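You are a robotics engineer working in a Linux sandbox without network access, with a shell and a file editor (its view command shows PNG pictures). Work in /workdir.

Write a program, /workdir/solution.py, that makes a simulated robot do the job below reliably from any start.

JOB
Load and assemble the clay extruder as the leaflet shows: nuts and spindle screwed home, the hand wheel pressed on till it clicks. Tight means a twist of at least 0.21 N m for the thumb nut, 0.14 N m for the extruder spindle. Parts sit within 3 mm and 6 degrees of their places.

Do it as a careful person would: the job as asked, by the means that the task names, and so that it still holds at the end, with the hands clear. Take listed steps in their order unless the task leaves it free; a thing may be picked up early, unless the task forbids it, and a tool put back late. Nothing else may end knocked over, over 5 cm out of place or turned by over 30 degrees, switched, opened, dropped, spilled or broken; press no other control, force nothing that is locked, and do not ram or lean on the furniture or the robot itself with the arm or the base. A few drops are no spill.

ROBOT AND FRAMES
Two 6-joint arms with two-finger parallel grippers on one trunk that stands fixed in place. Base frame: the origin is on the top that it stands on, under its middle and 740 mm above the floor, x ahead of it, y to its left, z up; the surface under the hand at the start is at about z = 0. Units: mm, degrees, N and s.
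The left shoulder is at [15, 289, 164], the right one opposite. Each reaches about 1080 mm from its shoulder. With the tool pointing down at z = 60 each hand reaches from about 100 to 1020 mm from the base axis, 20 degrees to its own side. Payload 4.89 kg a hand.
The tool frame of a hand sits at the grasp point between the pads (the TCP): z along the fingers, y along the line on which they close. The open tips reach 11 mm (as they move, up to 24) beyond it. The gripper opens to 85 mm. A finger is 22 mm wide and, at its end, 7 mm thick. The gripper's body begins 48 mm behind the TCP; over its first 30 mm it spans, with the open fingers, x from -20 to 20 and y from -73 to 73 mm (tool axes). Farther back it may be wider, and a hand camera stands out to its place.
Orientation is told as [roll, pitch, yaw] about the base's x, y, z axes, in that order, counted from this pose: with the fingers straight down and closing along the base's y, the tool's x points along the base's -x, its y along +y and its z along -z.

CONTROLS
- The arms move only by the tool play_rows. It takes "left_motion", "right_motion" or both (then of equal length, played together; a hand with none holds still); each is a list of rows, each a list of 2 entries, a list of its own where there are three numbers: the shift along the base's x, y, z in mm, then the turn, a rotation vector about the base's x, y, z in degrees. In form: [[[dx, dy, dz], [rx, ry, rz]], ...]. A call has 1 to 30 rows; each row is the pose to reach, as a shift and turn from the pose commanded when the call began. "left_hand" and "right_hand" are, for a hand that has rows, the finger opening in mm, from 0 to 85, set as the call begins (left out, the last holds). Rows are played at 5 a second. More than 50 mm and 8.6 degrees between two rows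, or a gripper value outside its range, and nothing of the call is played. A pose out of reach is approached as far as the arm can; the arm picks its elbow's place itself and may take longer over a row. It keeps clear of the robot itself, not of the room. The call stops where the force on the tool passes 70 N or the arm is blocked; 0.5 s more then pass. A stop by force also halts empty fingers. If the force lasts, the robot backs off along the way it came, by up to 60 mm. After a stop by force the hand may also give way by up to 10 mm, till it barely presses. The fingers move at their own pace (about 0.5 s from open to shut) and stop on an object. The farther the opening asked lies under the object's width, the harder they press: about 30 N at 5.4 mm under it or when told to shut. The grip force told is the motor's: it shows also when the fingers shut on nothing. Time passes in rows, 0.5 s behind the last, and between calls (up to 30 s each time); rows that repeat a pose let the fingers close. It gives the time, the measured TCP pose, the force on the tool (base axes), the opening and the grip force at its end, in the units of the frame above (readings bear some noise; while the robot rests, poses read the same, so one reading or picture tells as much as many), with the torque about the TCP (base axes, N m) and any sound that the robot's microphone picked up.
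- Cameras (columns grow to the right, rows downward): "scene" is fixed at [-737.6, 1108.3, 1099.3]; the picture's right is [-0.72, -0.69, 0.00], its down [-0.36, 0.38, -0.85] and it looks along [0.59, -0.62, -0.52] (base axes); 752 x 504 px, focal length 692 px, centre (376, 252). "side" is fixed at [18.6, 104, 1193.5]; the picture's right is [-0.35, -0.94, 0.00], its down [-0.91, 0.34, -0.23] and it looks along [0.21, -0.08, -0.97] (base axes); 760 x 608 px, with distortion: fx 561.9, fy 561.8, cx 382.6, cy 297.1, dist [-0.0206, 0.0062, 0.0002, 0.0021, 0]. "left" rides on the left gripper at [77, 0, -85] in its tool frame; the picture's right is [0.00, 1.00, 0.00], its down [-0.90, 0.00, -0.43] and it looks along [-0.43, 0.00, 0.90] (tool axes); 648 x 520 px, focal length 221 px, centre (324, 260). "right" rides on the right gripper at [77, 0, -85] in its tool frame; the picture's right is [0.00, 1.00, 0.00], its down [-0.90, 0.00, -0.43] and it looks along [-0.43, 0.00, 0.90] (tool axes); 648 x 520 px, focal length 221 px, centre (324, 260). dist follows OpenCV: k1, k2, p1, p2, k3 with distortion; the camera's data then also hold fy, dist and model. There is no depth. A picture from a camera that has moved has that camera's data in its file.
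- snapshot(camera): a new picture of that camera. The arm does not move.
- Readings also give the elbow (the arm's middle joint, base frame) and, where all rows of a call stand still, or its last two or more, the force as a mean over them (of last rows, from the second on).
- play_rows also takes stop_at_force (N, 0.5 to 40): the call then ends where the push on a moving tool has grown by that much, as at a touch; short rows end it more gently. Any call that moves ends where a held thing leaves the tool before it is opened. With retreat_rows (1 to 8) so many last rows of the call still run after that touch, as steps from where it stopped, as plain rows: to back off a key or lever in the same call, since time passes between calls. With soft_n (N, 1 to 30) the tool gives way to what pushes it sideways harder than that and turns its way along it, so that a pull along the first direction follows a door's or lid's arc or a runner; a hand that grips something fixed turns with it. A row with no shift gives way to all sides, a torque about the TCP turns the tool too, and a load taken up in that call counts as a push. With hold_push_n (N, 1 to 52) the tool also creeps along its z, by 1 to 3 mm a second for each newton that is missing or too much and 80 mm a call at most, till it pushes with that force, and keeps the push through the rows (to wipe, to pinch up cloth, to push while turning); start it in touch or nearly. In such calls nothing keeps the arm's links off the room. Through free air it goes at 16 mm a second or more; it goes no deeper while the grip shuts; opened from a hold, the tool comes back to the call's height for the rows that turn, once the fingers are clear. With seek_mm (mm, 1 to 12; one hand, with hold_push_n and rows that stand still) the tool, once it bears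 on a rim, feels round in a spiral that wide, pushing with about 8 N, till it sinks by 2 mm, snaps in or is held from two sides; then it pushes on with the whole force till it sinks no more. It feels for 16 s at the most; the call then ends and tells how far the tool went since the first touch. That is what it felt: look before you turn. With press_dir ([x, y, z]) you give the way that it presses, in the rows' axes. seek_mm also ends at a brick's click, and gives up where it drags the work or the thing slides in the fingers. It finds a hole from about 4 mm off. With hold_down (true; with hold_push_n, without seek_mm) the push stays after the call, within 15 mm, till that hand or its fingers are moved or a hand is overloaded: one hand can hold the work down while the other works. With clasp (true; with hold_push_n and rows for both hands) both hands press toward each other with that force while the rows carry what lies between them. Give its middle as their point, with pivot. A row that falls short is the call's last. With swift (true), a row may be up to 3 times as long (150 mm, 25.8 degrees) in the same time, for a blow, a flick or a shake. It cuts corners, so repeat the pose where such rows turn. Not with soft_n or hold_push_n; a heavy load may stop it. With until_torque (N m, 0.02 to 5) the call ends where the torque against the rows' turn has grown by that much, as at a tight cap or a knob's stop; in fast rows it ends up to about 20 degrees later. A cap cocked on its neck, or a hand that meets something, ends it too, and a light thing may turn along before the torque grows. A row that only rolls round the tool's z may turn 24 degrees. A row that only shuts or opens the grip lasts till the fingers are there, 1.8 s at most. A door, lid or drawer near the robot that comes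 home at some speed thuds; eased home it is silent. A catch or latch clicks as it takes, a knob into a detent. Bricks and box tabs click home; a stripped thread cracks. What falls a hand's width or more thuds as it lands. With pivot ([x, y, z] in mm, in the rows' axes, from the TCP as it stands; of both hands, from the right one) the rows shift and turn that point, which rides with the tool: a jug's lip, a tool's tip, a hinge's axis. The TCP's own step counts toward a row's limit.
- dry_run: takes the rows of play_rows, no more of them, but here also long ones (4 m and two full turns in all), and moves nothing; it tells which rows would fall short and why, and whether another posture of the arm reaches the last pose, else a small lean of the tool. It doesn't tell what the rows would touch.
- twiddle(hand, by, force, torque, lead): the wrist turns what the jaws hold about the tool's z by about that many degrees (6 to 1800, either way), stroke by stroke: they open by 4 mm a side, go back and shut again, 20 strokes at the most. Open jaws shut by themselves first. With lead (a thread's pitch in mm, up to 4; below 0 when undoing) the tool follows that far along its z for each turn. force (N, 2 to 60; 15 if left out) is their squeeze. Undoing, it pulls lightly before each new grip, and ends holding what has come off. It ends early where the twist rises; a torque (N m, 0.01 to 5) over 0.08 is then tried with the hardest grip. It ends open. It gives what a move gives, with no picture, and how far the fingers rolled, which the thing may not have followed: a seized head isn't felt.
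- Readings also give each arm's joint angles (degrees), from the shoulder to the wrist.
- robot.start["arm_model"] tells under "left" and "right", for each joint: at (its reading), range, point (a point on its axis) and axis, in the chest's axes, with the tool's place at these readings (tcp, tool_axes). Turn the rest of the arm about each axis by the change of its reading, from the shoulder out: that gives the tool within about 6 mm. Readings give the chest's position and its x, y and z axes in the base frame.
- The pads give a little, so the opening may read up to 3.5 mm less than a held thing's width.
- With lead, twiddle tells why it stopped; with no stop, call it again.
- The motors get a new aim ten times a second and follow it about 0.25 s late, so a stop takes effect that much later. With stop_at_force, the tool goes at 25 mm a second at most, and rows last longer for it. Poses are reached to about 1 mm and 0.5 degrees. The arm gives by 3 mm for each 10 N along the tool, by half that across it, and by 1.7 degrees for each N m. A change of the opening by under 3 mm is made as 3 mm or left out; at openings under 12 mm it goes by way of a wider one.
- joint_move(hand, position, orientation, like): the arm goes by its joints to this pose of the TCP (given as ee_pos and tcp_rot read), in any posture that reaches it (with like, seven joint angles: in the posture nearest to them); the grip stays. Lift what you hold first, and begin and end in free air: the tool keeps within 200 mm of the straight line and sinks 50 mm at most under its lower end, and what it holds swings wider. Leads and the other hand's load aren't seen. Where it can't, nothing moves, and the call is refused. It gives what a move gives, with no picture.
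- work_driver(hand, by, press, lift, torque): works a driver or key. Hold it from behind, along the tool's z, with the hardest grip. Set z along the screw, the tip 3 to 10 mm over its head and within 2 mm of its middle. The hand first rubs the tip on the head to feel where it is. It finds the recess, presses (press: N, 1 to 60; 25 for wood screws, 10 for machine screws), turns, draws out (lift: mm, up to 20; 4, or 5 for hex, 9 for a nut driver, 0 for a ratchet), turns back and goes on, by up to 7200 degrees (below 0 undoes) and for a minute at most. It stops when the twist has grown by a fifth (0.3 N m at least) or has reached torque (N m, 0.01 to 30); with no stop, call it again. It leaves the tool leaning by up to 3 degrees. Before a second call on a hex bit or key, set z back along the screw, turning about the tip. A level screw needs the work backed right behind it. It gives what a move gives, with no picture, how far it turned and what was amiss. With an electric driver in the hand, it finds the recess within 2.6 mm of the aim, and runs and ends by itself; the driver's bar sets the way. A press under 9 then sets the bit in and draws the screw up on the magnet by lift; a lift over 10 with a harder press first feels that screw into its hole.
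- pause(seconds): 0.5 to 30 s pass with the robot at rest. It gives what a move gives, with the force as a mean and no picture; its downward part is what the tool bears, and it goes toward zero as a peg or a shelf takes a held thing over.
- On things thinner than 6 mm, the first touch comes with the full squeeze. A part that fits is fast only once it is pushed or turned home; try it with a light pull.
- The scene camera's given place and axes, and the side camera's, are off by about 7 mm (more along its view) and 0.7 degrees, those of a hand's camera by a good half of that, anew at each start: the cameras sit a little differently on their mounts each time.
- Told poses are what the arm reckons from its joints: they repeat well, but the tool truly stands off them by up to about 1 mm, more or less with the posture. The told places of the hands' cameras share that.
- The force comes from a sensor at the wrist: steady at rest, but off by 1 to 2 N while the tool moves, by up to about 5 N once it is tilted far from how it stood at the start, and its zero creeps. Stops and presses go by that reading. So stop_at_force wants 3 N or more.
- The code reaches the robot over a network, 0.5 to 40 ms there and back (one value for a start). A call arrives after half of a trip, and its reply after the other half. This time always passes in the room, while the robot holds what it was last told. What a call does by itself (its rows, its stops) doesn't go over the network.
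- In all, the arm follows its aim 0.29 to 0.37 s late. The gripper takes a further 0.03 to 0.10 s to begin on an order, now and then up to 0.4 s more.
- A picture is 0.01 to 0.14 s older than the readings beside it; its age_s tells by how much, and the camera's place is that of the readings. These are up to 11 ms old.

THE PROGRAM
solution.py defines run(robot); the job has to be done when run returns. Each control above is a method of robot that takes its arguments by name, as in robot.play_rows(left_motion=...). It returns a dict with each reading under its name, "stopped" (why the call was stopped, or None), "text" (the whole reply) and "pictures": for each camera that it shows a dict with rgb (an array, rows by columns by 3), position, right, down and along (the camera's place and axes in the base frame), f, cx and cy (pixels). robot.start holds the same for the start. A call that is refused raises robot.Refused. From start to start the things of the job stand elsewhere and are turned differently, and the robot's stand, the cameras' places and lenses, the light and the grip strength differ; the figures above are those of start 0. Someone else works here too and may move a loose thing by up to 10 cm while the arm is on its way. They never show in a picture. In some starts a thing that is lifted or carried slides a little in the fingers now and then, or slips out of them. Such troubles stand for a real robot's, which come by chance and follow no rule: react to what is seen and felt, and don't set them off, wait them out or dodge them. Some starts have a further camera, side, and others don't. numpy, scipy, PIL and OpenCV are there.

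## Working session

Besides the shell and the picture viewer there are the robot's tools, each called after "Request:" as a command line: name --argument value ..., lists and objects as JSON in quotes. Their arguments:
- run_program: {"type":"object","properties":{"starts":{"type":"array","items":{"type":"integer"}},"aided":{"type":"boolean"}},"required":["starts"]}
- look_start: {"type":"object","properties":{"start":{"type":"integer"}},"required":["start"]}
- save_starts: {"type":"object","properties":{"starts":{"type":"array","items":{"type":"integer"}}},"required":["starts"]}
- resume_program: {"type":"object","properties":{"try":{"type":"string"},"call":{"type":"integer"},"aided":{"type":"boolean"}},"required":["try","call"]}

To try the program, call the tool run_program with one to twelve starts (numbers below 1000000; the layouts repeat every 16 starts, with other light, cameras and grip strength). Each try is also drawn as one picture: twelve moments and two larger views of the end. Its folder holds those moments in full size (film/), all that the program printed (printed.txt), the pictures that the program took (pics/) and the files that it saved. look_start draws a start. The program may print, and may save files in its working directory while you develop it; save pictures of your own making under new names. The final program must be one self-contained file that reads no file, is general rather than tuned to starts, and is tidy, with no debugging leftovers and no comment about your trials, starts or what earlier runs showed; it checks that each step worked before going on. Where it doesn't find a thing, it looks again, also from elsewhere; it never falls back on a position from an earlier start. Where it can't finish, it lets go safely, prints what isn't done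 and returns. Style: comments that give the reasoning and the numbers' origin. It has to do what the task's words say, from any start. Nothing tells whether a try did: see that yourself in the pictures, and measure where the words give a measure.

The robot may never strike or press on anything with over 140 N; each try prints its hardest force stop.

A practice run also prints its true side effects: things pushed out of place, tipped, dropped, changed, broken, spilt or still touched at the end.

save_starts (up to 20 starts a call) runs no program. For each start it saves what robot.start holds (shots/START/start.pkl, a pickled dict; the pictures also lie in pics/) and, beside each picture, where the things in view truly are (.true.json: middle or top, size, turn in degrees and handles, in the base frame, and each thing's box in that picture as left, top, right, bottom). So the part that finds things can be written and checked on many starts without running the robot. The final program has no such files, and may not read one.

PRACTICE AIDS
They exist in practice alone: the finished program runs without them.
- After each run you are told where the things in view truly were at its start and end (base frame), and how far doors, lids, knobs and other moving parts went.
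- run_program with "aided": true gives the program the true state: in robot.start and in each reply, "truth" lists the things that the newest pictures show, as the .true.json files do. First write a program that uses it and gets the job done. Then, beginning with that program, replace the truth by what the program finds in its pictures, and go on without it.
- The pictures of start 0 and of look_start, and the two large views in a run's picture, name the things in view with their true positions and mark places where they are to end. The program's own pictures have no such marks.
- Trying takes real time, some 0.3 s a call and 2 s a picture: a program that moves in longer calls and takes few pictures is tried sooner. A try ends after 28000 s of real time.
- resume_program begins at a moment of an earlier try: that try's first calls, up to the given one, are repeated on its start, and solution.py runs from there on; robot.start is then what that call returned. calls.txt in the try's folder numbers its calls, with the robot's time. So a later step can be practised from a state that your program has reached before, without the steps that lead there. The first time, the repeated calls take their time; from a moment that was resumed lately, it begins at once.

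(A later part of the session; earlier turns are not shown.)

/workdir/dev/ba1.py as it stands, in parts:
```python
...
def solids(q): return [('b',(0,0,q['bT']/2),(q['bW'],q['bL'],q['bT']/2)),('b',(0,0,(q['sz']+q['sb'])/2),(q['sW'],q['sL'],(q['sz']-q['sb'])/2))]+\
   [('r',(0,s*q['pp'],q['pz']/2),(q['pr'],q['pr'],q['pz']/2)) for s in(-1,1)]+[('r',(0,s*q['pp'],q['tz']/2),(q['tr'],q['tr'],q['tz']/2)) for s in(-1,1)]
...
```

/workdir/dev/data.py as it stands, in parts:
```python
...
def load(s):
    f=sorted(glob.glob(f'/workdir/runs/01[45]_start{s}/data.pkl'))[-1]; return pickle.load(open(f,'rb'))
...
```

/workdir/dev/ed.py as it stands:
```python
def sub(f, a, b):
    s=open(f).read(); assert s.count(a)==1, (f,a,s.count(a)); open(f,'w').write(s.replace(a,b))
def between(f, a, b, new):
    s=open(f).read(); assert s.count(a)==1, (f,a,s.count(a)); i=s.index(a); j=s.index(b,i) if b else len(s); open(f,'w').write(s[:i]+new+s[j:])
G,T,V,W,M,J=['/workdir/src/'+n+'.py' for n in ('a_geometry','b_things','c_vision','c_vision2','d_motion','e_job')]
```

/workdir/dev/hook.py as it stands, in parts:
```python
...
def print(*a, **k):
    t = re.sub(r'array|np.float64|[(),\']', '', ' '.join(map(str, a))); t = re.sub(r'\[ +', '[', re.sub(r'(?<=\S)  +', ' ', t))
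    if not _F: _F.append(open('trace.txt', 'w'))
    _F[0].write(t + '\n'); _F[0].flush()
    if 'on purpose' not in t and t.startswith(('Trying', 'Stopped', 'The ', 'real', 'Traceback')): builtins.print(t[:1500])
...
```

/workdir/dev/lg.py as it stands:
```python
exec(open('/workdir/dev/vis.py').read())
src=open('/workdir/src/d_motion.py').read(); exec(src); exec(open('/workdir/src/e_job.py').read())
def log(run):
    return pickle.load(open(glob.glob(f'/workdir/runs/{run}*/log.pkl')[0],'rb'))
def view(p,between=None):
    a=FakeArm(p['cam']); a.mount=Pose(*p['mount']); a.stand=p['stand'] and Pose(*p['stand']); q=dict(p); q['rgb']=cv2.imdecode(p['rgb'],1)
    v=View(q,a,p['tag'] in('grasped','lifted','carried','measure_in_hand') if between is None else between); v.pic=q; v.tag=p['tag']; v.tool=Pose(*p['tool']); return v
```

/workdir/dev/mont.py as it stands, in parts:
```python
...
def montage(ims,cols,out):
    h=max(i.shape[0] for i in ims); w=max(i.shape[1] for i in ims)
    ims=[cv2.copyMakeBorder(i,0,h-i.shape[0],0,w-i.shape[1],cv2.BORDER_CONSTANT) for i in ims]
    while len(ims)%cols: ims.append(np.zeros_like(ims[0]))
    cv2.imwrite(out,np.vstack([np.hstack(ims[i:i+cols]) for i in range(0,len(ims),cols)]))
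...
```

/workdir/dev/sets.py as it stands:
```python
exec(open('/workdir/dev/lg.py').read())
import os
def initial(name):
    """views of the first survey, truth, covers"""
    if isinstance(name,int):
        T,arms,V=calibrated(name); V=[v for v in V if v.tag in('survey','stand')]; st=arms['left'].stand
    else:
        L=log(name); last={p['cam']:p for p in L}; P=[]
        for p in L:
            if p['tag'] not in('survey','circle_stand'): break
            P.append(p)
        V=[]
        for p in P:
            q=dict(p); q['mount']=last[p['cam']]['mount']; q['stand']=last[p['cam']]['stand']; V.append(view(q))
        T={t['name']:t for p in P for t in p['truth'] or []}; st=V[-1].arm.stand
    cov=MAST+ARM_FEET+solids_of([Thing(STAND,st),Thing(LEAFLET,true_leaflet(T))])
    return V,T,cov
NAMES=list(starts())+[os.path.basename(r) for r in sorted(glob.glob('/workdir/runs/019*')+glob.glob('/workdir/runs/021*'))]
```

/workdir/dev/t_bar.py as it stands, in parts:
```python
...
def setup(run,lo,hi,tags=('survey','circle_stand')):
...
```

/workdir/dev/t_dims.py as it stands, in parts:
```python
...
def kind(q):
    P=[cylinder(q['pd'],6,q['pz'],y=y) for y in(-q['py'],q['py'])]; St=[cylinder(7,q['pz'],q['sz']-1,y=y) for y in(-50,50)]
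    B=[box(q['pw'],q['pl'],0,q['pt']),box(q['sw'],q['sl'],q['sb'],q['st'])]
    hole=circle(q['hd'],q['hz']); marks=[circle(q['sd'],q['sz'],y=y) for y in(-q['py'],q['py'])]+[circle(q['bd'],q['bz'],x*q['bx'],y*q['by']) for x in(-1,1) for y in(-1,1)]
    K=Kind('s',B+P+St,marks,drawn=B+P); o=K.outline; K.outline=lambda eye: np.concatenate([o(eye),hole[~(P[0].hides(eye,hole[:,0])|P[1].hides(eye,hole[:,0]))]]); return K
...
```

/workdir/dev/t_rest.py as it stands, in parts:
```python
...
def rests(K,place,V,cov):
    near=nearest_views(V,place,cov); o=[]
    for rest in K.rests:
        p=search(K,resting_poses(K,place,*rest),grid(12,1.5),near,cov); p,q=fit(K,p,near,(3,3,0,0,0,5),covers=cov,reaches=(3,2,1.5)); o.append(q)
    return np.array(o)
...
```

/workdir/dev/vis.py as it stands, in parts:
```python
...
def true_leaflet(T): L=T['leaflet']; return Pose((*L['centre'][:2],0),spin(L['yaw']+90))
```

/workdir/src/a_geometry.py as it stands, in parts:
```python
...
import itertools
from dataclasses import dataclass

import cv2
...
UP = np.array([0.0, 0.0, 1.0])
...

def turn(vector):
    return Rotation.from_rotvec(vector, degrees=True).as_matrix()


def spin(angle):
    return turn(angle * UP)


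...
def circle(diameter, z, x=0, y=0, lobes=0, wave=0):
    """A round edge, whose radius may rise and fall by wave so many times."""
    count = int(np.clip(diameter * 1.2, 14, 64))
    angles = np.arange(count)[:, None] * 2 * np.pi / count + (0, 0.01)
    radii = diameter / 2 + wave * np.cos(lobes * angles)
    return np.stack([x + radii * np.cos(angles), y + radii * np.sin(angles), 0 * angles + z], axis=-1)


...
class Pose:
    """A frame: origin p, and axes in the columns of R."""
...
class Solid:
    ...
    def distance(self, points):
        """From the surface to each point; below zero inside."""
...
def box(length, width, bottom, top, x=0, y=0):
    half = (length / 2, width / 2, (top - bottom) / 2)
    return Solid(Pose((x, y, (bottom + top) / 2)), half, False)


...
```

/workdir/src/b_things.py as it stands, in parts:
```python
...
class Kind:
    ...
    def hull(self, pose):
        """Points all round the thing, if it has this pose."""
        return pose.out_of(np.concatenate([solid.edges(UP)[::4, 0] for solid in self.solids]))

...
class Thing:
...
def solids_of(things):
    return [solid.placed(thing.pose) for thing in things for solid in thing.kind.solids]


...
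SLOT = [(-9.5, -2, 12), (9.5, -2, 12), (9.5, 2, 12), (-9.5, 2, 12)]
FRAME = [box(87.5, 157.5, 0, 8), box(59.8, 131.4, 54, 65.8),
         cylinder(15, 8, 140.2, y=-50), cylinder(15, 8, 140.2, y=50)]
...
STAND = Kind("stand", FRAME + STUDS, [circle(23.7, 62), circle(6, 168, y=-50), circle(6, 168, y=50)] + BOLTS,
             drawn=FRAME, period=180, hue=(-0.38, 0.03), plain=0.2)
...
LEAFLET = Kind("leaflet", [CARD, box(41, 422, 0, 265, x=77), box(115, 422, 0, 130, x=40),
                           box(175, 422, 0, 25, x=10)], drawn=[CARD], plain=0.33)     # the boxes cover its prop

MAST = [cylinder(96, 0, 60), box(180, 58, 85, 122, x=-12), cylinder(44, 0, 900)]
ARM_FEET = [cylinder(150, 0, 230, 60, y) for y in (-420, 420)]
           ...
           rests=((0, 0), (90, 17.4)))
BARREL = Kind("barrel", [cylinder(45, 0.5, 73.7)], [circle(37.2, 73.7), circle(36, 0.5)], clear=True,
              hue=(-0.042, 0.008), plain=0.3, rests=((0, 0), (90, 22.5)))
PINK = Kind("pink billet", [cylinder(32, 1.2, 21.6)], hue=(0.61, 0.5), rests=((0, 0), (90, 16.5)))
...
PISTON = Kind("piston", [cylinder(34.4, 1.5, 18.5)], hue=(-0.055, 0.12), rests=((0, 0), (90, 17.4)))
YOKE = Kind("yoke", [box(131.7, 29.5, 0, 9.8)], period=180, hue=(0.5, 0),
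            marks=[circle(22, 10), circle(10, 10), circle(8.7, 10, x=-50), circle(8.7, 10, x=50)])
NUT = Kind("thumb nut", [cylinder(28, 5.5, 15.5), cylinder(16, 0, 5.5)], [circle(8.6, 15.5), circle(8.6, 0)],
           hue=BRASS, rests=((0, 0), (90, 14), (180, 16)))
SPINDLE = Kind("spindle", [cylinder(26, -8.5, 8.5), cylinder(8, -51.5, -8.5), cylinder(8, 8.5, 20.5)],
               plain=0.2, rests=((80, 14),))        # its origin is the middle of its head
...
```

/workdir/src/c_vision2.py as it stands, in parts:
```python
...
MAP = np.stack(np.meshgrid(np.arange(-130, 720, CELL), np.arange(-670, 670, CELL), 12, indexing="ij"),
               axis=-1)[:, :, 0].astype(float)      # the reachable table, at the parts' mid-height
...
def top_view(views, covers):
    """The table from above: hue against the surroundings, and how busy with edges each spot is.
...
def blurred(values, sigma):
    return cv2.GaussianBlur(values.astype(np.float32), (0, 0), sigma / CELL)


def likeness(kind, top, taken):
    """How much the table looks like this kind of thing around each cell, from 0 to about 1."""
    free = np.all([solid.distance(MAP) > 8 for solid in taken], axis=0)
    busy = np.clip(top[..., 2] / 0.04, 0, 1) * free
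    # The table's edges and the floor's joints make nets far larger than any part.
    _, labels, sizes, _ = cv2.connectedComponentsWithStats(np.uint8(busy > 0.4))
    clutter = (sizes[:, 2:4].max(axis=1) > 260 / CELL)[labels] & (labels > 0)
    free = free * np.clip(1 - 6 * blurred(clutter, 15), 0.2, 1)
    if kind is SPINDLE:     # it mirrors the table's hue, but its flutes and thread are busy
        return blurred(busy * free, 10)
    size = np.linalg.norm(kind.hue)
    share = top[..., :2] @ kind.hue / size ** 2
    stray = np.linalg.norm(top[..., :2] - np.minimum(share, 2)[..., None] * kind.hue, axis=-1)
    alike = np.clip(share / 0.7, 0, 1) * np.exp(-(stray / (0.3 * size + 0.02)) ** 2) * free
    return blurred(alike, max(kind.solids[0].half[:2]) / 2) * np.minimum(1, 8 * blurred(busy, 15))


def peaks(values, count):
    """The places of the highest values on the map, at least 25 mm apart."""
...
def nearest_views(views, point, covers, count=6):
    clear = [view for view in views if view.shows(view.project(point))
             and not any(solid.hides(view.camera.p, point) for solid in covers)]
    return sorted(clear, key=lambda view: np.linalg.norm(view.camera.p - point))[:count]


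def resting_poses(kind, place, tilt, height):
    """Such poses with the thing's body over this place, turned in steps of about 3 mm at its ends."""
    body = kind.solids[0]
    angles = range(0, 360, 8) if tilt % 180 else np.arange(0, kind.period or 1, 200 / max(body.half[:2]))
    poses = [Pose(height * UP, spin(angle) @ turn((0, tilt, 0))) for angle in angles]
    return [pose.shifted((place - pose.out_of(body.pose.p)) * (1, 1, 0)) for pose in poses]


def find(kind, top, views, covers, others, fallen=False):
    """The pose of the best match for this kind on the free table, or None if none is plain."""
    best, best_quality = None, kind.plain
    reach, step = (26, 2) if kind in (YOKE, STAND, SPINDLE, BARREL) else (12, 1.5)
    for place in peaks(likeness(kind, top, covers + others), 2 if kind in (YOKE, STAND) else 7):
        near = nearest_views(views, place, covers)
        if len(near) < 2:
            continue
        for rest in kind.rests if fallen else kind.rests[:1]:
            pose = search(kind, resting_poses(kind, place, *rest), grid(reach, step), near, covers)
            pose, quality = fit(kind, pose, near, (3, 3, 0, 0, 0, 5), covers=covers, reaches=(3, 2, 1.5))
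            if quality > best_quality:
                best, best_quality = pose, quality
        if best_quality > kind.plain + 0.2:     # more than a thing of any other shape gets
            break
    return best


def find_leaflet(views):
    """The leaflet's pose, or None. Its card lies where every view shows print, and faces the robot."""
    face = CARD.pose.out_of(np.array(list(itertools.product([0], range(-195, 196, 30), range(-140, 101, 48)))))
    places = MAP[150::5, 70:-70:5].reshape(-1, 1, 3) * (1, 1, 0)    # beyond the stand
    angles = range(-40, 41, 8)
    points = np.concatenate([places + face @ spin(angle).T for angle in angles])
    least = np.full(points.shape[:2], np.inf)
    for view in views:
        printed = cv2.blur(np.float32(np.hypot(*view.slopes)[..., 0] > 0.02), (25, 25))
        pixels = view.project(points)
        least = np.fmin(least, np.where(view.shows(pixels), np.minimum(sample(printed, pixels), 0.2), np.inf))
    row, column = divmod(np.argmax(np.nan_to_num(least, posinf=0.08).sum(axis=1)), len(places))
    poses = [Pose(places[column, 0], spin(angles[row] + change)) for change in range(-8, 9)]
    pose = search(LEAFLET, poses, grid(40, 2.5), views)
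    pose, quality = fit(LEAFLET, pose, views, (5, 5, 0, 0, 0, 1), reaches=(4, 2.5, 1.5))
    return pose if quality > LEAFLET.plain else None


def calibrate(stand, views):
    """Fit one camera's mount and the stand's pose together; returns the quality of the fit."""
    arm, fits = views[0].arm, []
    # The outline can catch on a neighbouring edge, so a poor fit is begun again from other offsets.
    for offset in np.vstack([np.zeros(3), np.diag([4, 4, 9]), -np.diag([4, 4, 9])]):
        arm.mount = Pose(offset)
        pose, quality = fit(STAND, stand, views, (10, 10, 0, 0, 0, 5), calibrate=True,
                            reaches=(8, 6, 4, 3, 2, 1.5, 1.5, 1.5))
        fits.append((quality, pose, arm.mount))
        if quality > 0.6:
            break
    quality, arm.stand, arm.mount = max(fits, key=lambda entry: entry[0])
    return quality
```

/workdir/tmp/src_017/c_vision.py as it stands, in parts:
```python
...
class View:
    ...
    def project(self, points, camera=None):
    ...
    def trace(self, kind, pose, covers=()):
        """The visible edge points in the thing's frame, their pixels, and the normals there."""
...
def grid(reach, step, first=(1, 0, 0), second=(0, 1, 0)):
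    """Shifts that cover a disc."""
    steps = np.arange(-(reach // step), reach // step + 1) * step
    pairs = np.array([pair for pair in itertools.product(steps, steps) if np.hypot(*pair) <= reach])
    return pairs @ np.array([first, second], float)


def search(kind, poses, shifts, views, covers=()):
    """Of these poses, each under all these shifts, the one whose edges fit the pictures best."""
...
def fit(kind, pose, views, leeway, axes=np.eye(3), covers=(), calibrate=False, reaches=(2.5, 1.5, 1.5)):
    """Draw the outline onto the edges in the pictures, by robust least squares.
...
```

View /workdir/tmp/a.png

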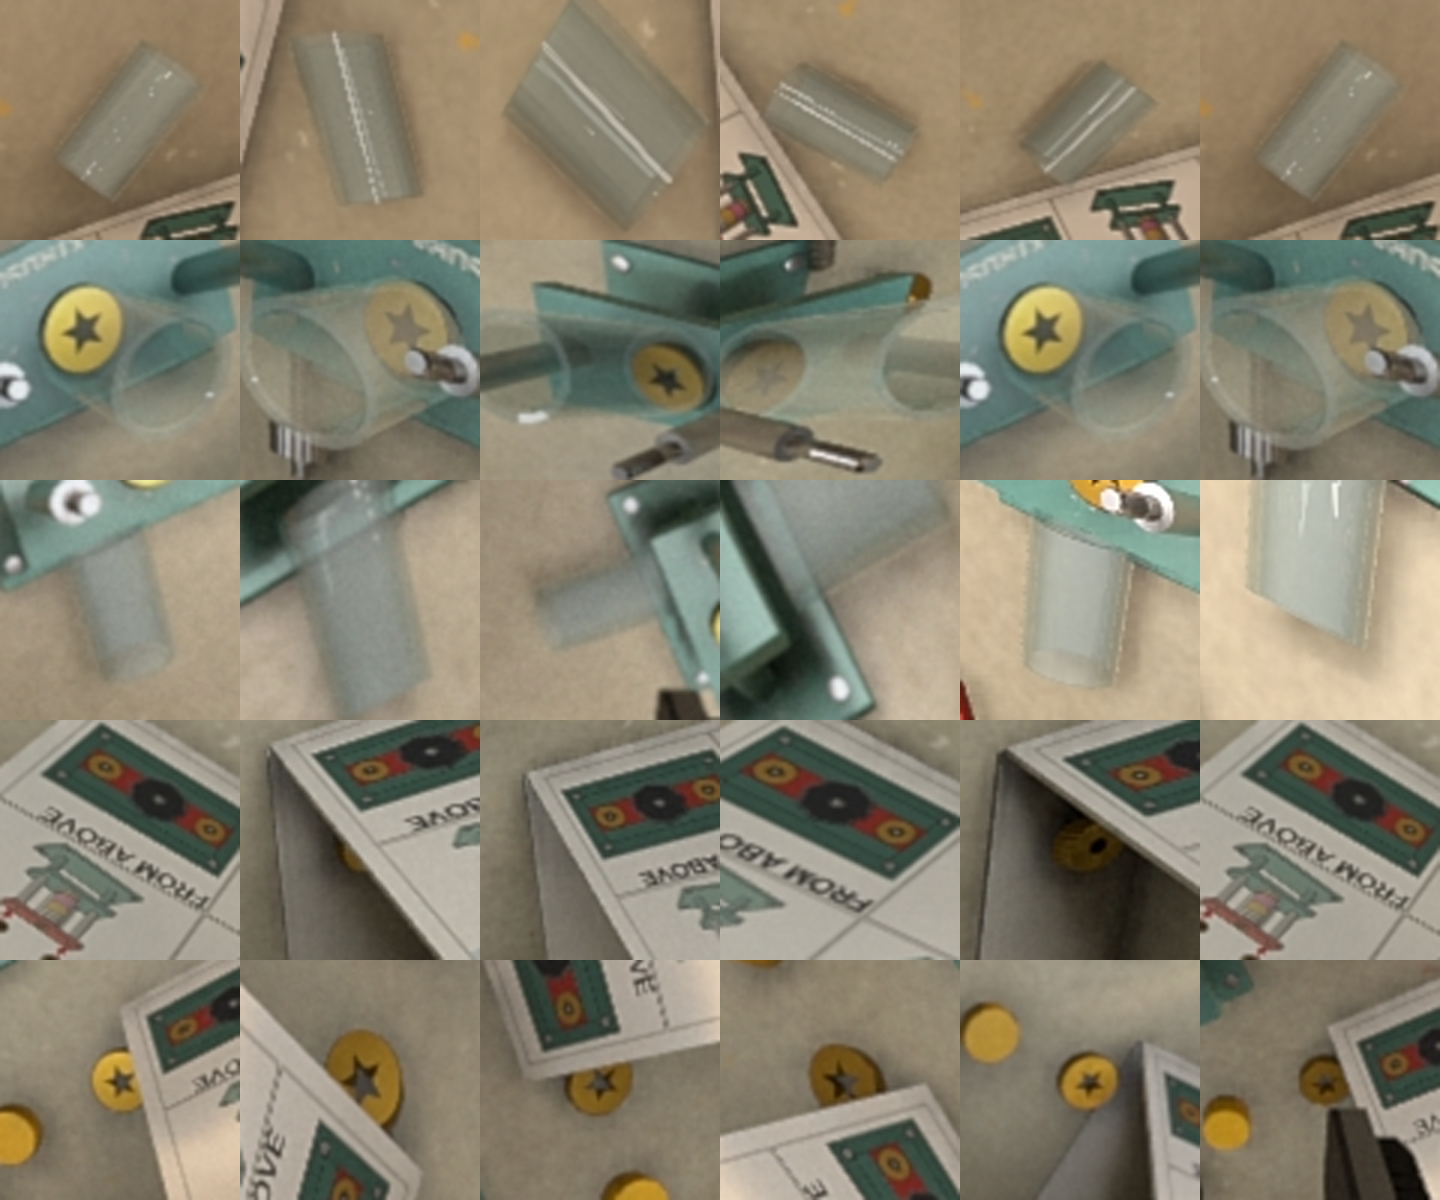

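```bash
cd /workdir; cat > dev/t_bh3.py <<'EOF'
exec(open('/workdir/dev/sets.py').read()); exec(open('/workdir/dev/t_bar.py').read().split("if __name__")[0].split('\n',1)[1])
TOPS={}
for i in (0,1): TOPS.update(pickle.load(open(f'/workdir/tmp/tops{i}.pkl','rb')))
if not os.path.exists('tmp/tops2.pkl'):
    X={}
    for run,lo,hi in (('021_start46',252,313),('021_start46',313,365),('021_start49',178,239),('021_start49',239,291),('021_start50',360,409)):
        V,T,cov=setup(run,lo,hi); X[run[-2:]+str(hi)]=(top_view(V,cov).astype(np.float16),T)
    pickle.dump(X,open('tmp/tops2.pkl','wb'))
TOPS.update(pickle.load(open('tmp/tops2.pkl','rb')))
ims=[]
for n,(top,T) in TOPS.items():
    top=top.astype(np.float32); st=Pose((*[t for k,t in T.items() if 'stand' in k][0]['centre'][:2],0))
    taken=MAST+ARM_FEET+solids_of([Thing(STAND,st),Thing(LEAFLET,true_leaflet(T))])
    for k,t in T.items():
        K=KINDS.get(k,NUT if k=='thumb nut' else None)
        if K and K not in(BARREL,SPINDLE): taken+=solids_of([Thing(K,Pose((*t['centre'][:2],0),spin(t['yaw'])))])
    c=np.array([*T['extruder barrel']['centre'][:2],12.]); d=np.linalg.norm(MAP-c,axis=-1)
    free=np.all([s.distance(MAP)>8 for s in taken],axis=0)&np.all(np.abs(MAP[...,:2]-st.p[:2]-(20,0))<(390,585),axis=-1)
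    busy=np.clip(top[...,2]/0.04,0,1)*free
    out=[]
    for w in (0.2,0.35,0.5):
        g=np.clip((-top[...,0]-w*top[...,1])/0.035,0,1)*free
        lk=blurred(g,11)*np.minimum(1,8*blurred(busy,15))
        out.append('%.2f/%.2f'%(lk[d<20].max(),lk[d>50].max()))
        if w==.35 and lk[d<20].max()<lk[d>50].max()+.15: ims.append(cv2.resize(np.dstack([np.clip(lk*255,0,255).astype(np.uint8)]*2+[np.uint8((abs(d-30)<2)*255)])[::-1,::-1],None,fx=1,fy=1))
    print(str(n)[-5:],np.round(np.median(top[d<14],axis=0),3).tolist(),*out)
if ims: montage(ims[:9],3,'tmp/a.png')
EOF
python dev/t_bh3.py
```

```text
16 [-0.03500000014901161, 0.008999999612569809, 0.004000000189989805] 0.00/0.75 0.00/0.60 0.00/0.48Traceback (most recent call last):
  File "/workdir/dev/t_bh3.py", line 12, in <module>
    top=top.astype(np.float32); st=Pose((*[t for k,t in T.items() if 'stand' in k][0]['centre'][:2],0))
                                          ~~~~~~~~~~~~~~~~~~~~~~~~~~~~~~~~~~~~~~~~^^^
IndexError: list index out of range
```

```bash
cd /workdir; python - <<'EOF'
import pickle
X=pickle.load(open('tmp/tops0.pkl','rb'))
for n in (16,18,'019_start32'): print({k:(t['centre'],t['yaw']) for k,t in X[n][1].items()})
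EOF
```

```text
{'star die': ([95.0, 28.0, 6.0], 18.0), 'extruder barrel': ([429.0, 5.0, 37.0], -76.0), 'pink clay billet': ([293.0, 327.0, 11.0], -26.0), 'yellow clay billet': ([316.0, 74.0, 11.0], 41.0), 'extruder piston': ([339.0, -209.0, 10.0], 179.0), 'extruder yoke': ([496.0, -122.0, 5.0], 176.0), 'thumb nut A': ([235.0, -247.0, 8.0], -174.0), 'thumb nut B': ([403.0, -519.0, 8.0], 71.0), 'extruder spindle': ([154.0, -136.0, 11.0], 167.0), 'hand wheel': ([401.0, -296.0, 10.0], 28.0), 'leaflet': ([603.0, 189.0, 133.0], -97.0), 'spindle rest': ([295.0, -420.0, 12.0], -90.0), 'blue clay billet': ([335.0, 240.0, 11.0], -90.0), 'ribbon die': ([235.0, 135.0, 6.0], -90.0), 'clay flower': ([195.0, 800.0, 29.0], -90.0), 'clay apple': ([195.0, 732.0, 30.0], -90.0), 'clay bird': ([265.0, 801.0, 33.0], -90.0), 'ornament stand': ([265.0, 800.0, 11.0], -90.0), 'small candle': ([335.0, 800.0, 37.0], -90.0)}
{'star die': ([109.0, -1.0, 6.0], -77.0), 'extruder barrel': ([142.0, 205.0, 37.0], 4.0), 'pink clay billet': ([241.0, 166.0, 11.0], -44.0), 'yellow clay billet': ([430.0, 23.0, 11.0], -30.0), 'extruder piston': ([203.0, 71.0, 10.0], -42.0), 'extruder yoke': ([344.0, -229.0, 5.0], 170.0), 'thumb nut A': ([222.0, -2.0, 8.0], -99.0), 'thumb nut B': ([256.0, -122.0, 8.0], 146.0), 'extruder spindle': ([483.0, -265.0, 11.0], -94.0), 'hand wheel': ([486.0, -79.0, 10.0], -90.0), 'leaflet': ([573.0, 331.0, 133.0], -81.0), 'blue clay billet': ([335.0, 340.0, 11.0], -90.0), 'spindle rest': ([295.0, -320.0, 12.0], -90.0), 'ribbon die': ([235.0, 235.0, 6.0], -90.0)}
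{'star die': ([95.0, 28.0, 6.0], 18.0), 'extruder barrel': ([429.0, 5.0, 37.0], -76.0), 'pink clay billet': ([293.0, 327.0, 11.0], -26.0), 'yellow clay billet': ([316.0, 74.0, 11.0], 41.0), 'extruder piston': ([339.0, -209.0, 10.0], 179.0), 'extruder yoke': ([496.0, -122.0, 5.0], 176.0), 'thumb nut': ([403.0, -519.0, 8.0], 71.0), 'extruder spindle': ([154.0, -136.0, 11.0], 167.0), 'hand wheel': ([401.0, -296.0, 10.0], 28.0), 'leaflet': ([603.0, 189.0, 133.0], -97.0), 'spindle rest': ([295.0, -420.0, 12.0], -90.0), 'blue clay billet': ([335.0, 240.0, 11.0], -90.0), 'ribbon die': ([235.0, 135.0, 6.0], -90.0), 'clay flower': ([265.0, 732.0, 29.0], -90.0)}
```

```bash
cd /workdir; python - <<'EOF'
s=open('dev/t_bh3.py').read()
s=s.replace("st=Pose((*[t for k,t in T.items() if 'stand' in k][0]['centre'][:2],0))","st=Pose((*np.add(T['spindle rest']['centre'][:2],(20,335)),0))").replace("np.round(np.median(top[d<14],axis=0),3).tolist()","np.median(top[d<14],axis=0)*100")
open('dev/t_bh3.py','w').write(s)
EOF
python dev/t_bh3.py
```

```text
16 [-3.53  0.91  0.35] 0.91/0.46 0.89/0.45 0.87/0.44
18 [-4.86  0.58  0.29] 0.95/0.52 0.95/0.50 0.95/0.48
20 [-4.72  0.2   0.3 ] 0.97/0.43 0.96/0.42 0.96/0.66
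22 [-4.42  1.56  0.76] 0.95/0.56 0.95/0.54 0.94/0.52
24 [-4.5   1.65  0.25] 0.95/0.70 0.94/0.81 0.93/0.84
26 [-4.93 -0.35  0.43] 0.95/0.61 0.95/0.59 0.95/0.60
28 [-4.57 -0.32  0.4 ] 0.96/0.74 0.96/0.73 0.96/0.73
30 [-5.03  1.9   0.78] 0.91/0.35 0.88/0.36 0.86/0.44
art32 [-4.51  0.41  0.39] 0.96/0.62 0.96/0.61 0.96/0.62
art34 [-4.84  1.7   0.27] 0.95/0.52 0.95/0.60 0.94/0.67
art36 [-4.22 -1.61  0.21] 0.96/0.29 0.96/0.51 0.96/0.62
art38 [-5.2   2.01  0.67] 0.96/0.50 0.95/0.49 0.94/0.60
art40 [-5.45  1.59  0.22] 0.96/0.68 0.95/0.66 0.95/0.82
art43 [-6.94 -0.56  0.17] 0.98/0.83 0.97/0.83 0.97/0.83
art42 [-4.52  0.36  0.47] 0.95/0.52 0.95/0.51 0.95/0.62
art45 [-3.69  1.01  0.56] 0.86/0.40 0.83/0.47 0.80/0.61
art47 [-3.51 -1.03  0.8 ] 0.82/0.83 0.84/0.78 0.86/0.76
art49 [-4.12  1.16  0.19] 0.95/0.66 0.94/0.80 0.92/0.88
17 [-3.82  3.85  0.82] 0.90/0.37 0.77/0.32 0.62/0.39
19 [-5.87  0.94  0.2 ] 0.97/0.95 0.96/0.94 0.96/0.94
21 [-4.63  1.95  0.35] 0.94/0.51 0.92/0.41 0.90/0.54
23 [-4.94  1.5   0.25] 0.94/0.36 0.94/0.37 0.93/0.38
25 [-3.98  0.52  0.18] 0.95/0.33 0.94/0.33 0.94/0.33
27 [-5.74 -0.34  0.23] 0.97/0.96 0.97/0.96 0.97/0.95
29 [-3.8   0.67  0.22] 0.91/0.42 0.90/0.43 0.89/0.46
31 [-4.65 -0.09  0.73] 0.94/0.63 0.94/0.57 0.94/0.51
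art33 [-6.24  4.59  0.1 ] 0.88/0.82 0.85/0.78 0.80/0.73
art35 [-5.24 -0.58  0.27] 0.95/0.86 0.95/0.84 0.95/0.84
art37 [-6.48  5.03  0.98] 0.95/0.64 0.93/0.74 0.87/0.84
art39 [-5.85  2.32  0.36] 0.95/0.51 0.95/0.57 0.94/0.65
art41 [-5.7   4.46  0.31] 0.96/0.24 0.95/0.54 0.91/0.65
art47 [-3.48 -0.87  0.89] 0.85/0.76 0.88/0.82 0.90/0.88
art44 [-8.07  6.93  0.44] 0.97/0.62 0.95/0.52 0.91/0.59
art46 [-4.51  1.79  0.48] 0.91/0.42 0.88/0.54 0.85/0.66
art48 [-4.82  0.96  0.36] 0.96/0.58 0.96/0.57 0.96/0.63
art50 [-5.09  1.2   0.29] 0.94/0.60 0.94/0.58 0.94/0.66
46313 [-11.19  11.15   2.16] 0.98/0.35 0.97/0.57 0.97/0.64
46365 [-10.89  11.12   2.2 ] 0.96/0.33 0.96/0.55 0.95/0.67
49239 [-10.61   8.61   0.45] 0.96/0.89 0.96/0.84 0.95/0.80
49291 [-11.4   10.33   0.29] 0.97/0.56 0.96/0.55 0.96/0.62
50409 [-4.72  1.85  0.3 ] 0.90/0.51 0.89/0.57 0.88/0.67
```

```bash
cd /workdir; python - <<'EOF'
s=open('dev/t_bh3.py').read()
i=s.index("    for w in (0.2"); j=s.index("    print(str(n)")
s=s[:i]+"""    for sat,sg in ((0.035,11),(0.035,16),(0.05,11),(0.05,16)):
        g=np.clip((-top[...,0]-.2*top[...,1])/sat,0,1)*free
        lk=blurred(g,sg)*np.minimum(1,8*blurred(busy,15))
        i=np.unravel_index(np.argmax(lk*(d<40)),d.shape)
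        out.append('%.2f/%.2f %2d |'%(lk[d<20].max(),lk[d>60].max(),d[i])); E.setdefault((sat,sg),[]).append((d[i],lk[d<20].max()-lk[d>60].max()))
"""+"for k,e in E.items(): e=np.array(e); print(k,np.sort(e[:,0])[-6:],np.sort(e[:,1])[:6])\n"
s=s.replace("ims=[]","E={}")
open('dev/t_bh3.py','w').write(s)
EOF
python dev/t_bh3.py
```

```text
(0.035, 11) [18.44 18.68 18.79 19.1  19.21 20.22] [-0.01  0.04  0.06  0.07  0.08  0.09]
(0.035, 16) [18.44 19.21 20.22 21.59 27.78 29.53] [-0.02  0.06  0.07  0.08  0.11  0.15]
(0.05, 11) [20.81 20.81 22.67 23.09 23.35 26.17] [-0.18  0.05  0.06  0.08  0.08  0.1 ]
(0.05, 16) [18.68 20.1  20.25 22.83 23.19 34.48] [-0.14  0.05  0.08  0.1   0.13  0.14]
```

```bash
cd /workdir; cat > dev/t_see2.py <<'EOF'
exec(open('/workdir/dev/lg.py').read())
ims=[]
for run,step,name in (('021_start45',5,'extruder yoke'),('021_start42',7,'thumb nut')):
    L=[p for p in log(run) if p['step']==step and p['tag'] in('locate','inspect','grasped')]
    print([(p['n'],p['tag']) for p in L][:12])
    for p in L[:8]:
        v=view(p); ts=[t for t in p['truth'] if t['name']==name]
        c=np.array(min(ts,key=lambda t:np.linalg.norm(t['centre']-v.tool.p))['centre']) if ts else v.tool.p-60*UP
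        h=90 if step==5 else 45
        u=np.clip(v.project(c).astype(int),h,(648-h,520-h)); ims.append(up(bgr(v.pic)[u[1]-h:u[1]+h,u[0]-h:u[0]+h],180//h))
montage(ims,4,'tmp/a.png')
EOF
python dev/t_see2.py
```

```text
[(732, 'locate'), (739, 'grasped'), (752, 'inspect'), (756, 'inspect'), (817, 'locate'), (824, 'grasped'), (843, 'inspect'), (847, 'inspect')]
[(584, 'locate'), (589, 'grasped'), (660, 'locate'), (667, 'grasped'), (758, 'locate'), (765, 'grasped'), (856, 'locate'), (860, 'grasped'), (951, 'locate'), (958, 'grasped'), (1049, 'locate'), (1056, 'grasped')]
```

View /workdir/tmp/a.png

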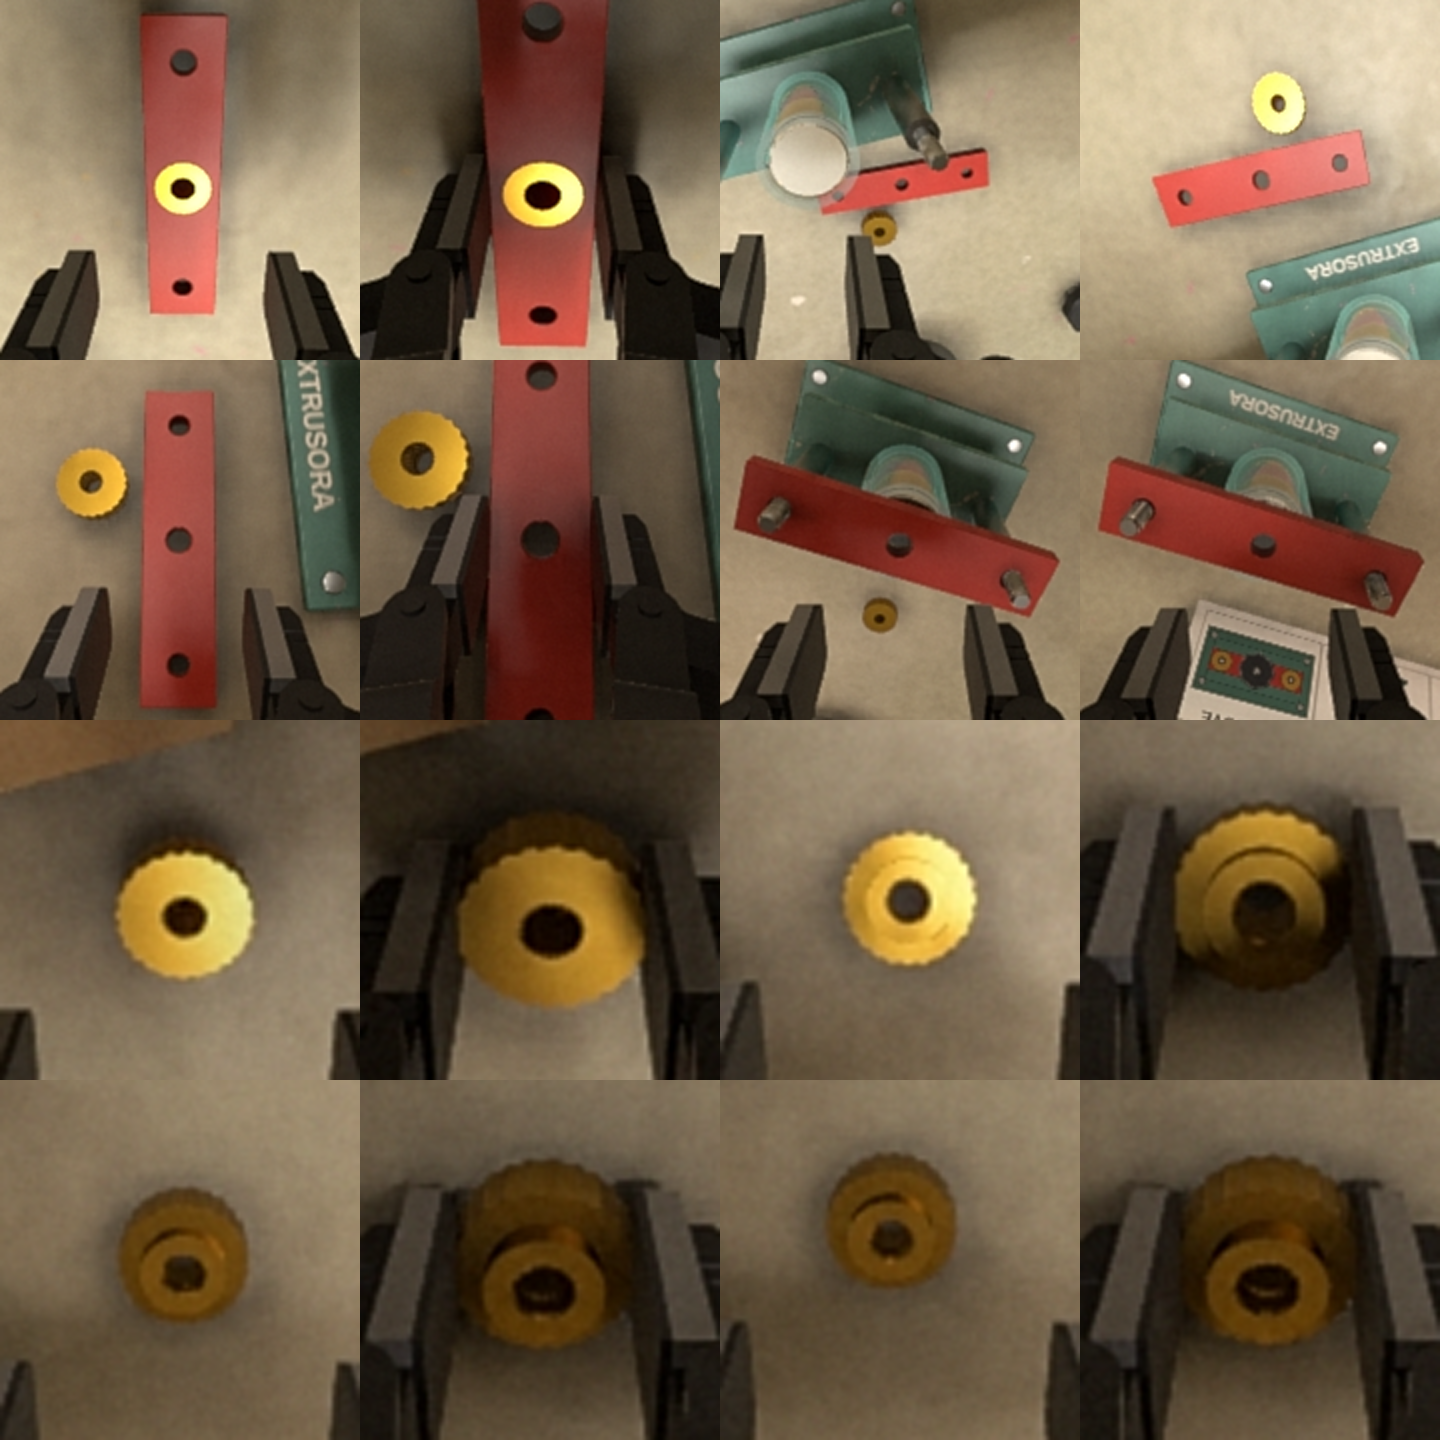

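```bash
cd /workdir; cp -r src tmp/src_021; python - <<'EOF'
exec(open('dev/ed.py').read())
sub(G,"from dataclasses import dataclass\n","from dataclasses import dataclass, replace\n")
sub(T,"""MAST = [""","""# In the frame of the stand, which is bolted to it: the table's top, less its rim, and the wall behind it.
TABLE_TOP = box(785, 1176, -100, 0, x=20)
WALL = Kind("wall", [box(100, 4000, 0, 2000, x=472)])

MAST = [""")
sub(T,"""clear=True,
              hue=(-0.042, 0.008), plain=0.3, rests""","""clear=True,
              plain=0.3, rests""")
between(T,'YOKE = Kind(','NUT = Kind(','''YOKE = Kind("yoke", [box(131.7, 29.5, 0, 9.8)], period=180, hue=(0.5, 0), rests=((0, 0), (90, 66), (180, 10)),
            marks=[circle(22, 10)] + [circle(size, z, x) for size, x in YOKE_HOLES for z in (0, 10)])
''')
sub(T,"FRAME = [box","YOKE_HOLES = [(8.7, -50), (10, 0), (8.7, 50)]\nFRAME = [box")
between(W,'    busy = np.clip(top[..., 2] / 0.04','    return blurred(alike','''    busy = np.clip(top[..., 2] / 0.04, 0, 1) * free
    if kind is SPINDLE:     # it mirrors the table's hue, but its flutes and thread are busy
        return blurred(busy, 10)
    if kind is BARREL:      # it tints the table green, and more or less grey as the light falls
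        alike = np.clip(top[..., :2] @ (-1, -0.2) / 0.035, 0, 1) * free
    else:
        size = np.linalg.norm(kind.hue)
        share = top[..., :2] @ kind.hue / size ** 2
        stray = np.linalg.norm(top[..., :2] - np.minimum(share, 2)[..., None] * kind.hue, axis=-1)
        alike = np.clip(share / 0.7, 0, 1) * np.exp(-(stray / (0.3 * size + 0.02)) ** 2) * free
''')
between(W,'def find(kind','def find_leaflet','''def find(kind, top, views, covers, others, fallen=False):
    """The matches (quality, pose) for this kind on the free table, the best first."""
    matches = []
    reach, step = (26, 2) if kind in (YOKE, STAND, SPINDLE, BARREL) else (12, 1.5)
    for place in peaks(likeness(kind, top, covers + others), 2 if kind in (YOKE, STAND) else 7):
        near, fits = nearest_views(views, place, covers), []
        if len(near) < 2:
            continue
        for rest in kind.rests if fallen else kind.rests[:1]:
            pose = search(kind, resting_poses(kind, place, *rest), grid(reach, step), near, covers)
            fits.append(fit(kind, pose, near, (3, 3, 0, 0, 0, 5), covers=covers, reaches=(3, 2, 1.5))[::-1])
        matches.append(max(fits, key=first))
        if matches[-1][0] > kind.plain + 0.2 and not fallen:     # more than any other shape gets
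            break
    return sorted(matches, key=first, reverse=True)


def plain_poses(kind, matches):
    return (pose for quality, pose in matches if quality > kind.plain)


def fallen_pose(kind, place, reach, views, covers, solids):
    """The likeliest pose of a thing on the level of this place: any way up, or leaning on an edge.

    Each edge point that shows counts for a pose, and each that doesn't against it. So a collar or
    an inlay tells which side is up. Returns None if no pose is plain and free of the solids.
    """
    fits, radius = [(0, None)], min(kind.solids[0].half[:2])
    for (tilt, height), lean in itertools.product(kind.rests, (0, 15)):
        height += place[2] + radius * np.sin(np.radians(lean))
        pose = search(kind, resting_poses(kind, place, tilt + lean, height), grid(reach, 1.5), views, covers)
        pose, quality = fit(kind, pose, views, (3, 3, 2, 4, 4, 4), covers=covers, reaches=(5, 4, 3, 2, 1.5, 1.5))
        if min(solid.distance(kind.hull(pose)).min() for solid in solids) > -2:
            count = sum(len(view.trace(kind, pose, covers)[0]) for view in views)
            fits.append((count * (quality - kind.plain), pose))
    return max(fits, key=first)[1]


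''')
sub(W,"max(fits, key=lambda entry: entry[0])","max(fits, key=first)")
sub(G,"def turn(vector):","first = itemgetter(0)\n\n\ndef turn(vector):")
sub(G,"from dataclasses import dataclass, replace\n","from dataclasses import dataclass, replace\nfrom operator import itemgetter\n")
EOF
grep -n "first" src/*.py | grep -v '"""' | cut -c1-150
```

```text
src/a_geometry.py:36:first = itemgetter(0)
src/b_things.py:30:        points, first_mark = dashes[:, 0].copy(), len(dashes) - sum(map(len, self.marks))
src/b_things.py:31:        points[first_mark:] += 6 * unit(eye - points[first_mark:])
src/b_things.py:88:# The most distinct things are sought first, so that they can't be taken for the fainter ones.
src/c_vision.py:85:def grid(reach, step, first=(1, 0, 0), second=(0, 1, 0)):
src/c_vision.py:89:    return pairs @ np.array([first, second], float)
src/c_vision2.py:92:        matches.append(max(fits, key=first))
src/c_vision2.py:95:    return sorted(matches, key=first, reverse=True)
src/c_vision2.py:116:    return max(fits, key=first)[1]
src/c_vision2.py:148:    quality, arm.stand, arm.mount = max(fits, key=first)
src/d_motion.py:191:        for first in range(0, len(poses), 30):
src/d_motion.py:192:            stopped = self.call("play_rows", **self.rows(poses[first:first + 30]), **options)
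src/e_job.py:222:                if gaps[0] > LEAST_GAP and gaps[1:].min() > gap:        # the table comes first
src/e_job.py:289:        on the bare table first, since its slope can't be seen well enough to meet the thread.
src/e_job.py:406:                self.note("sought", thing, tool, [v for k, v in arm.reply.items() if "first touch" in k])
```

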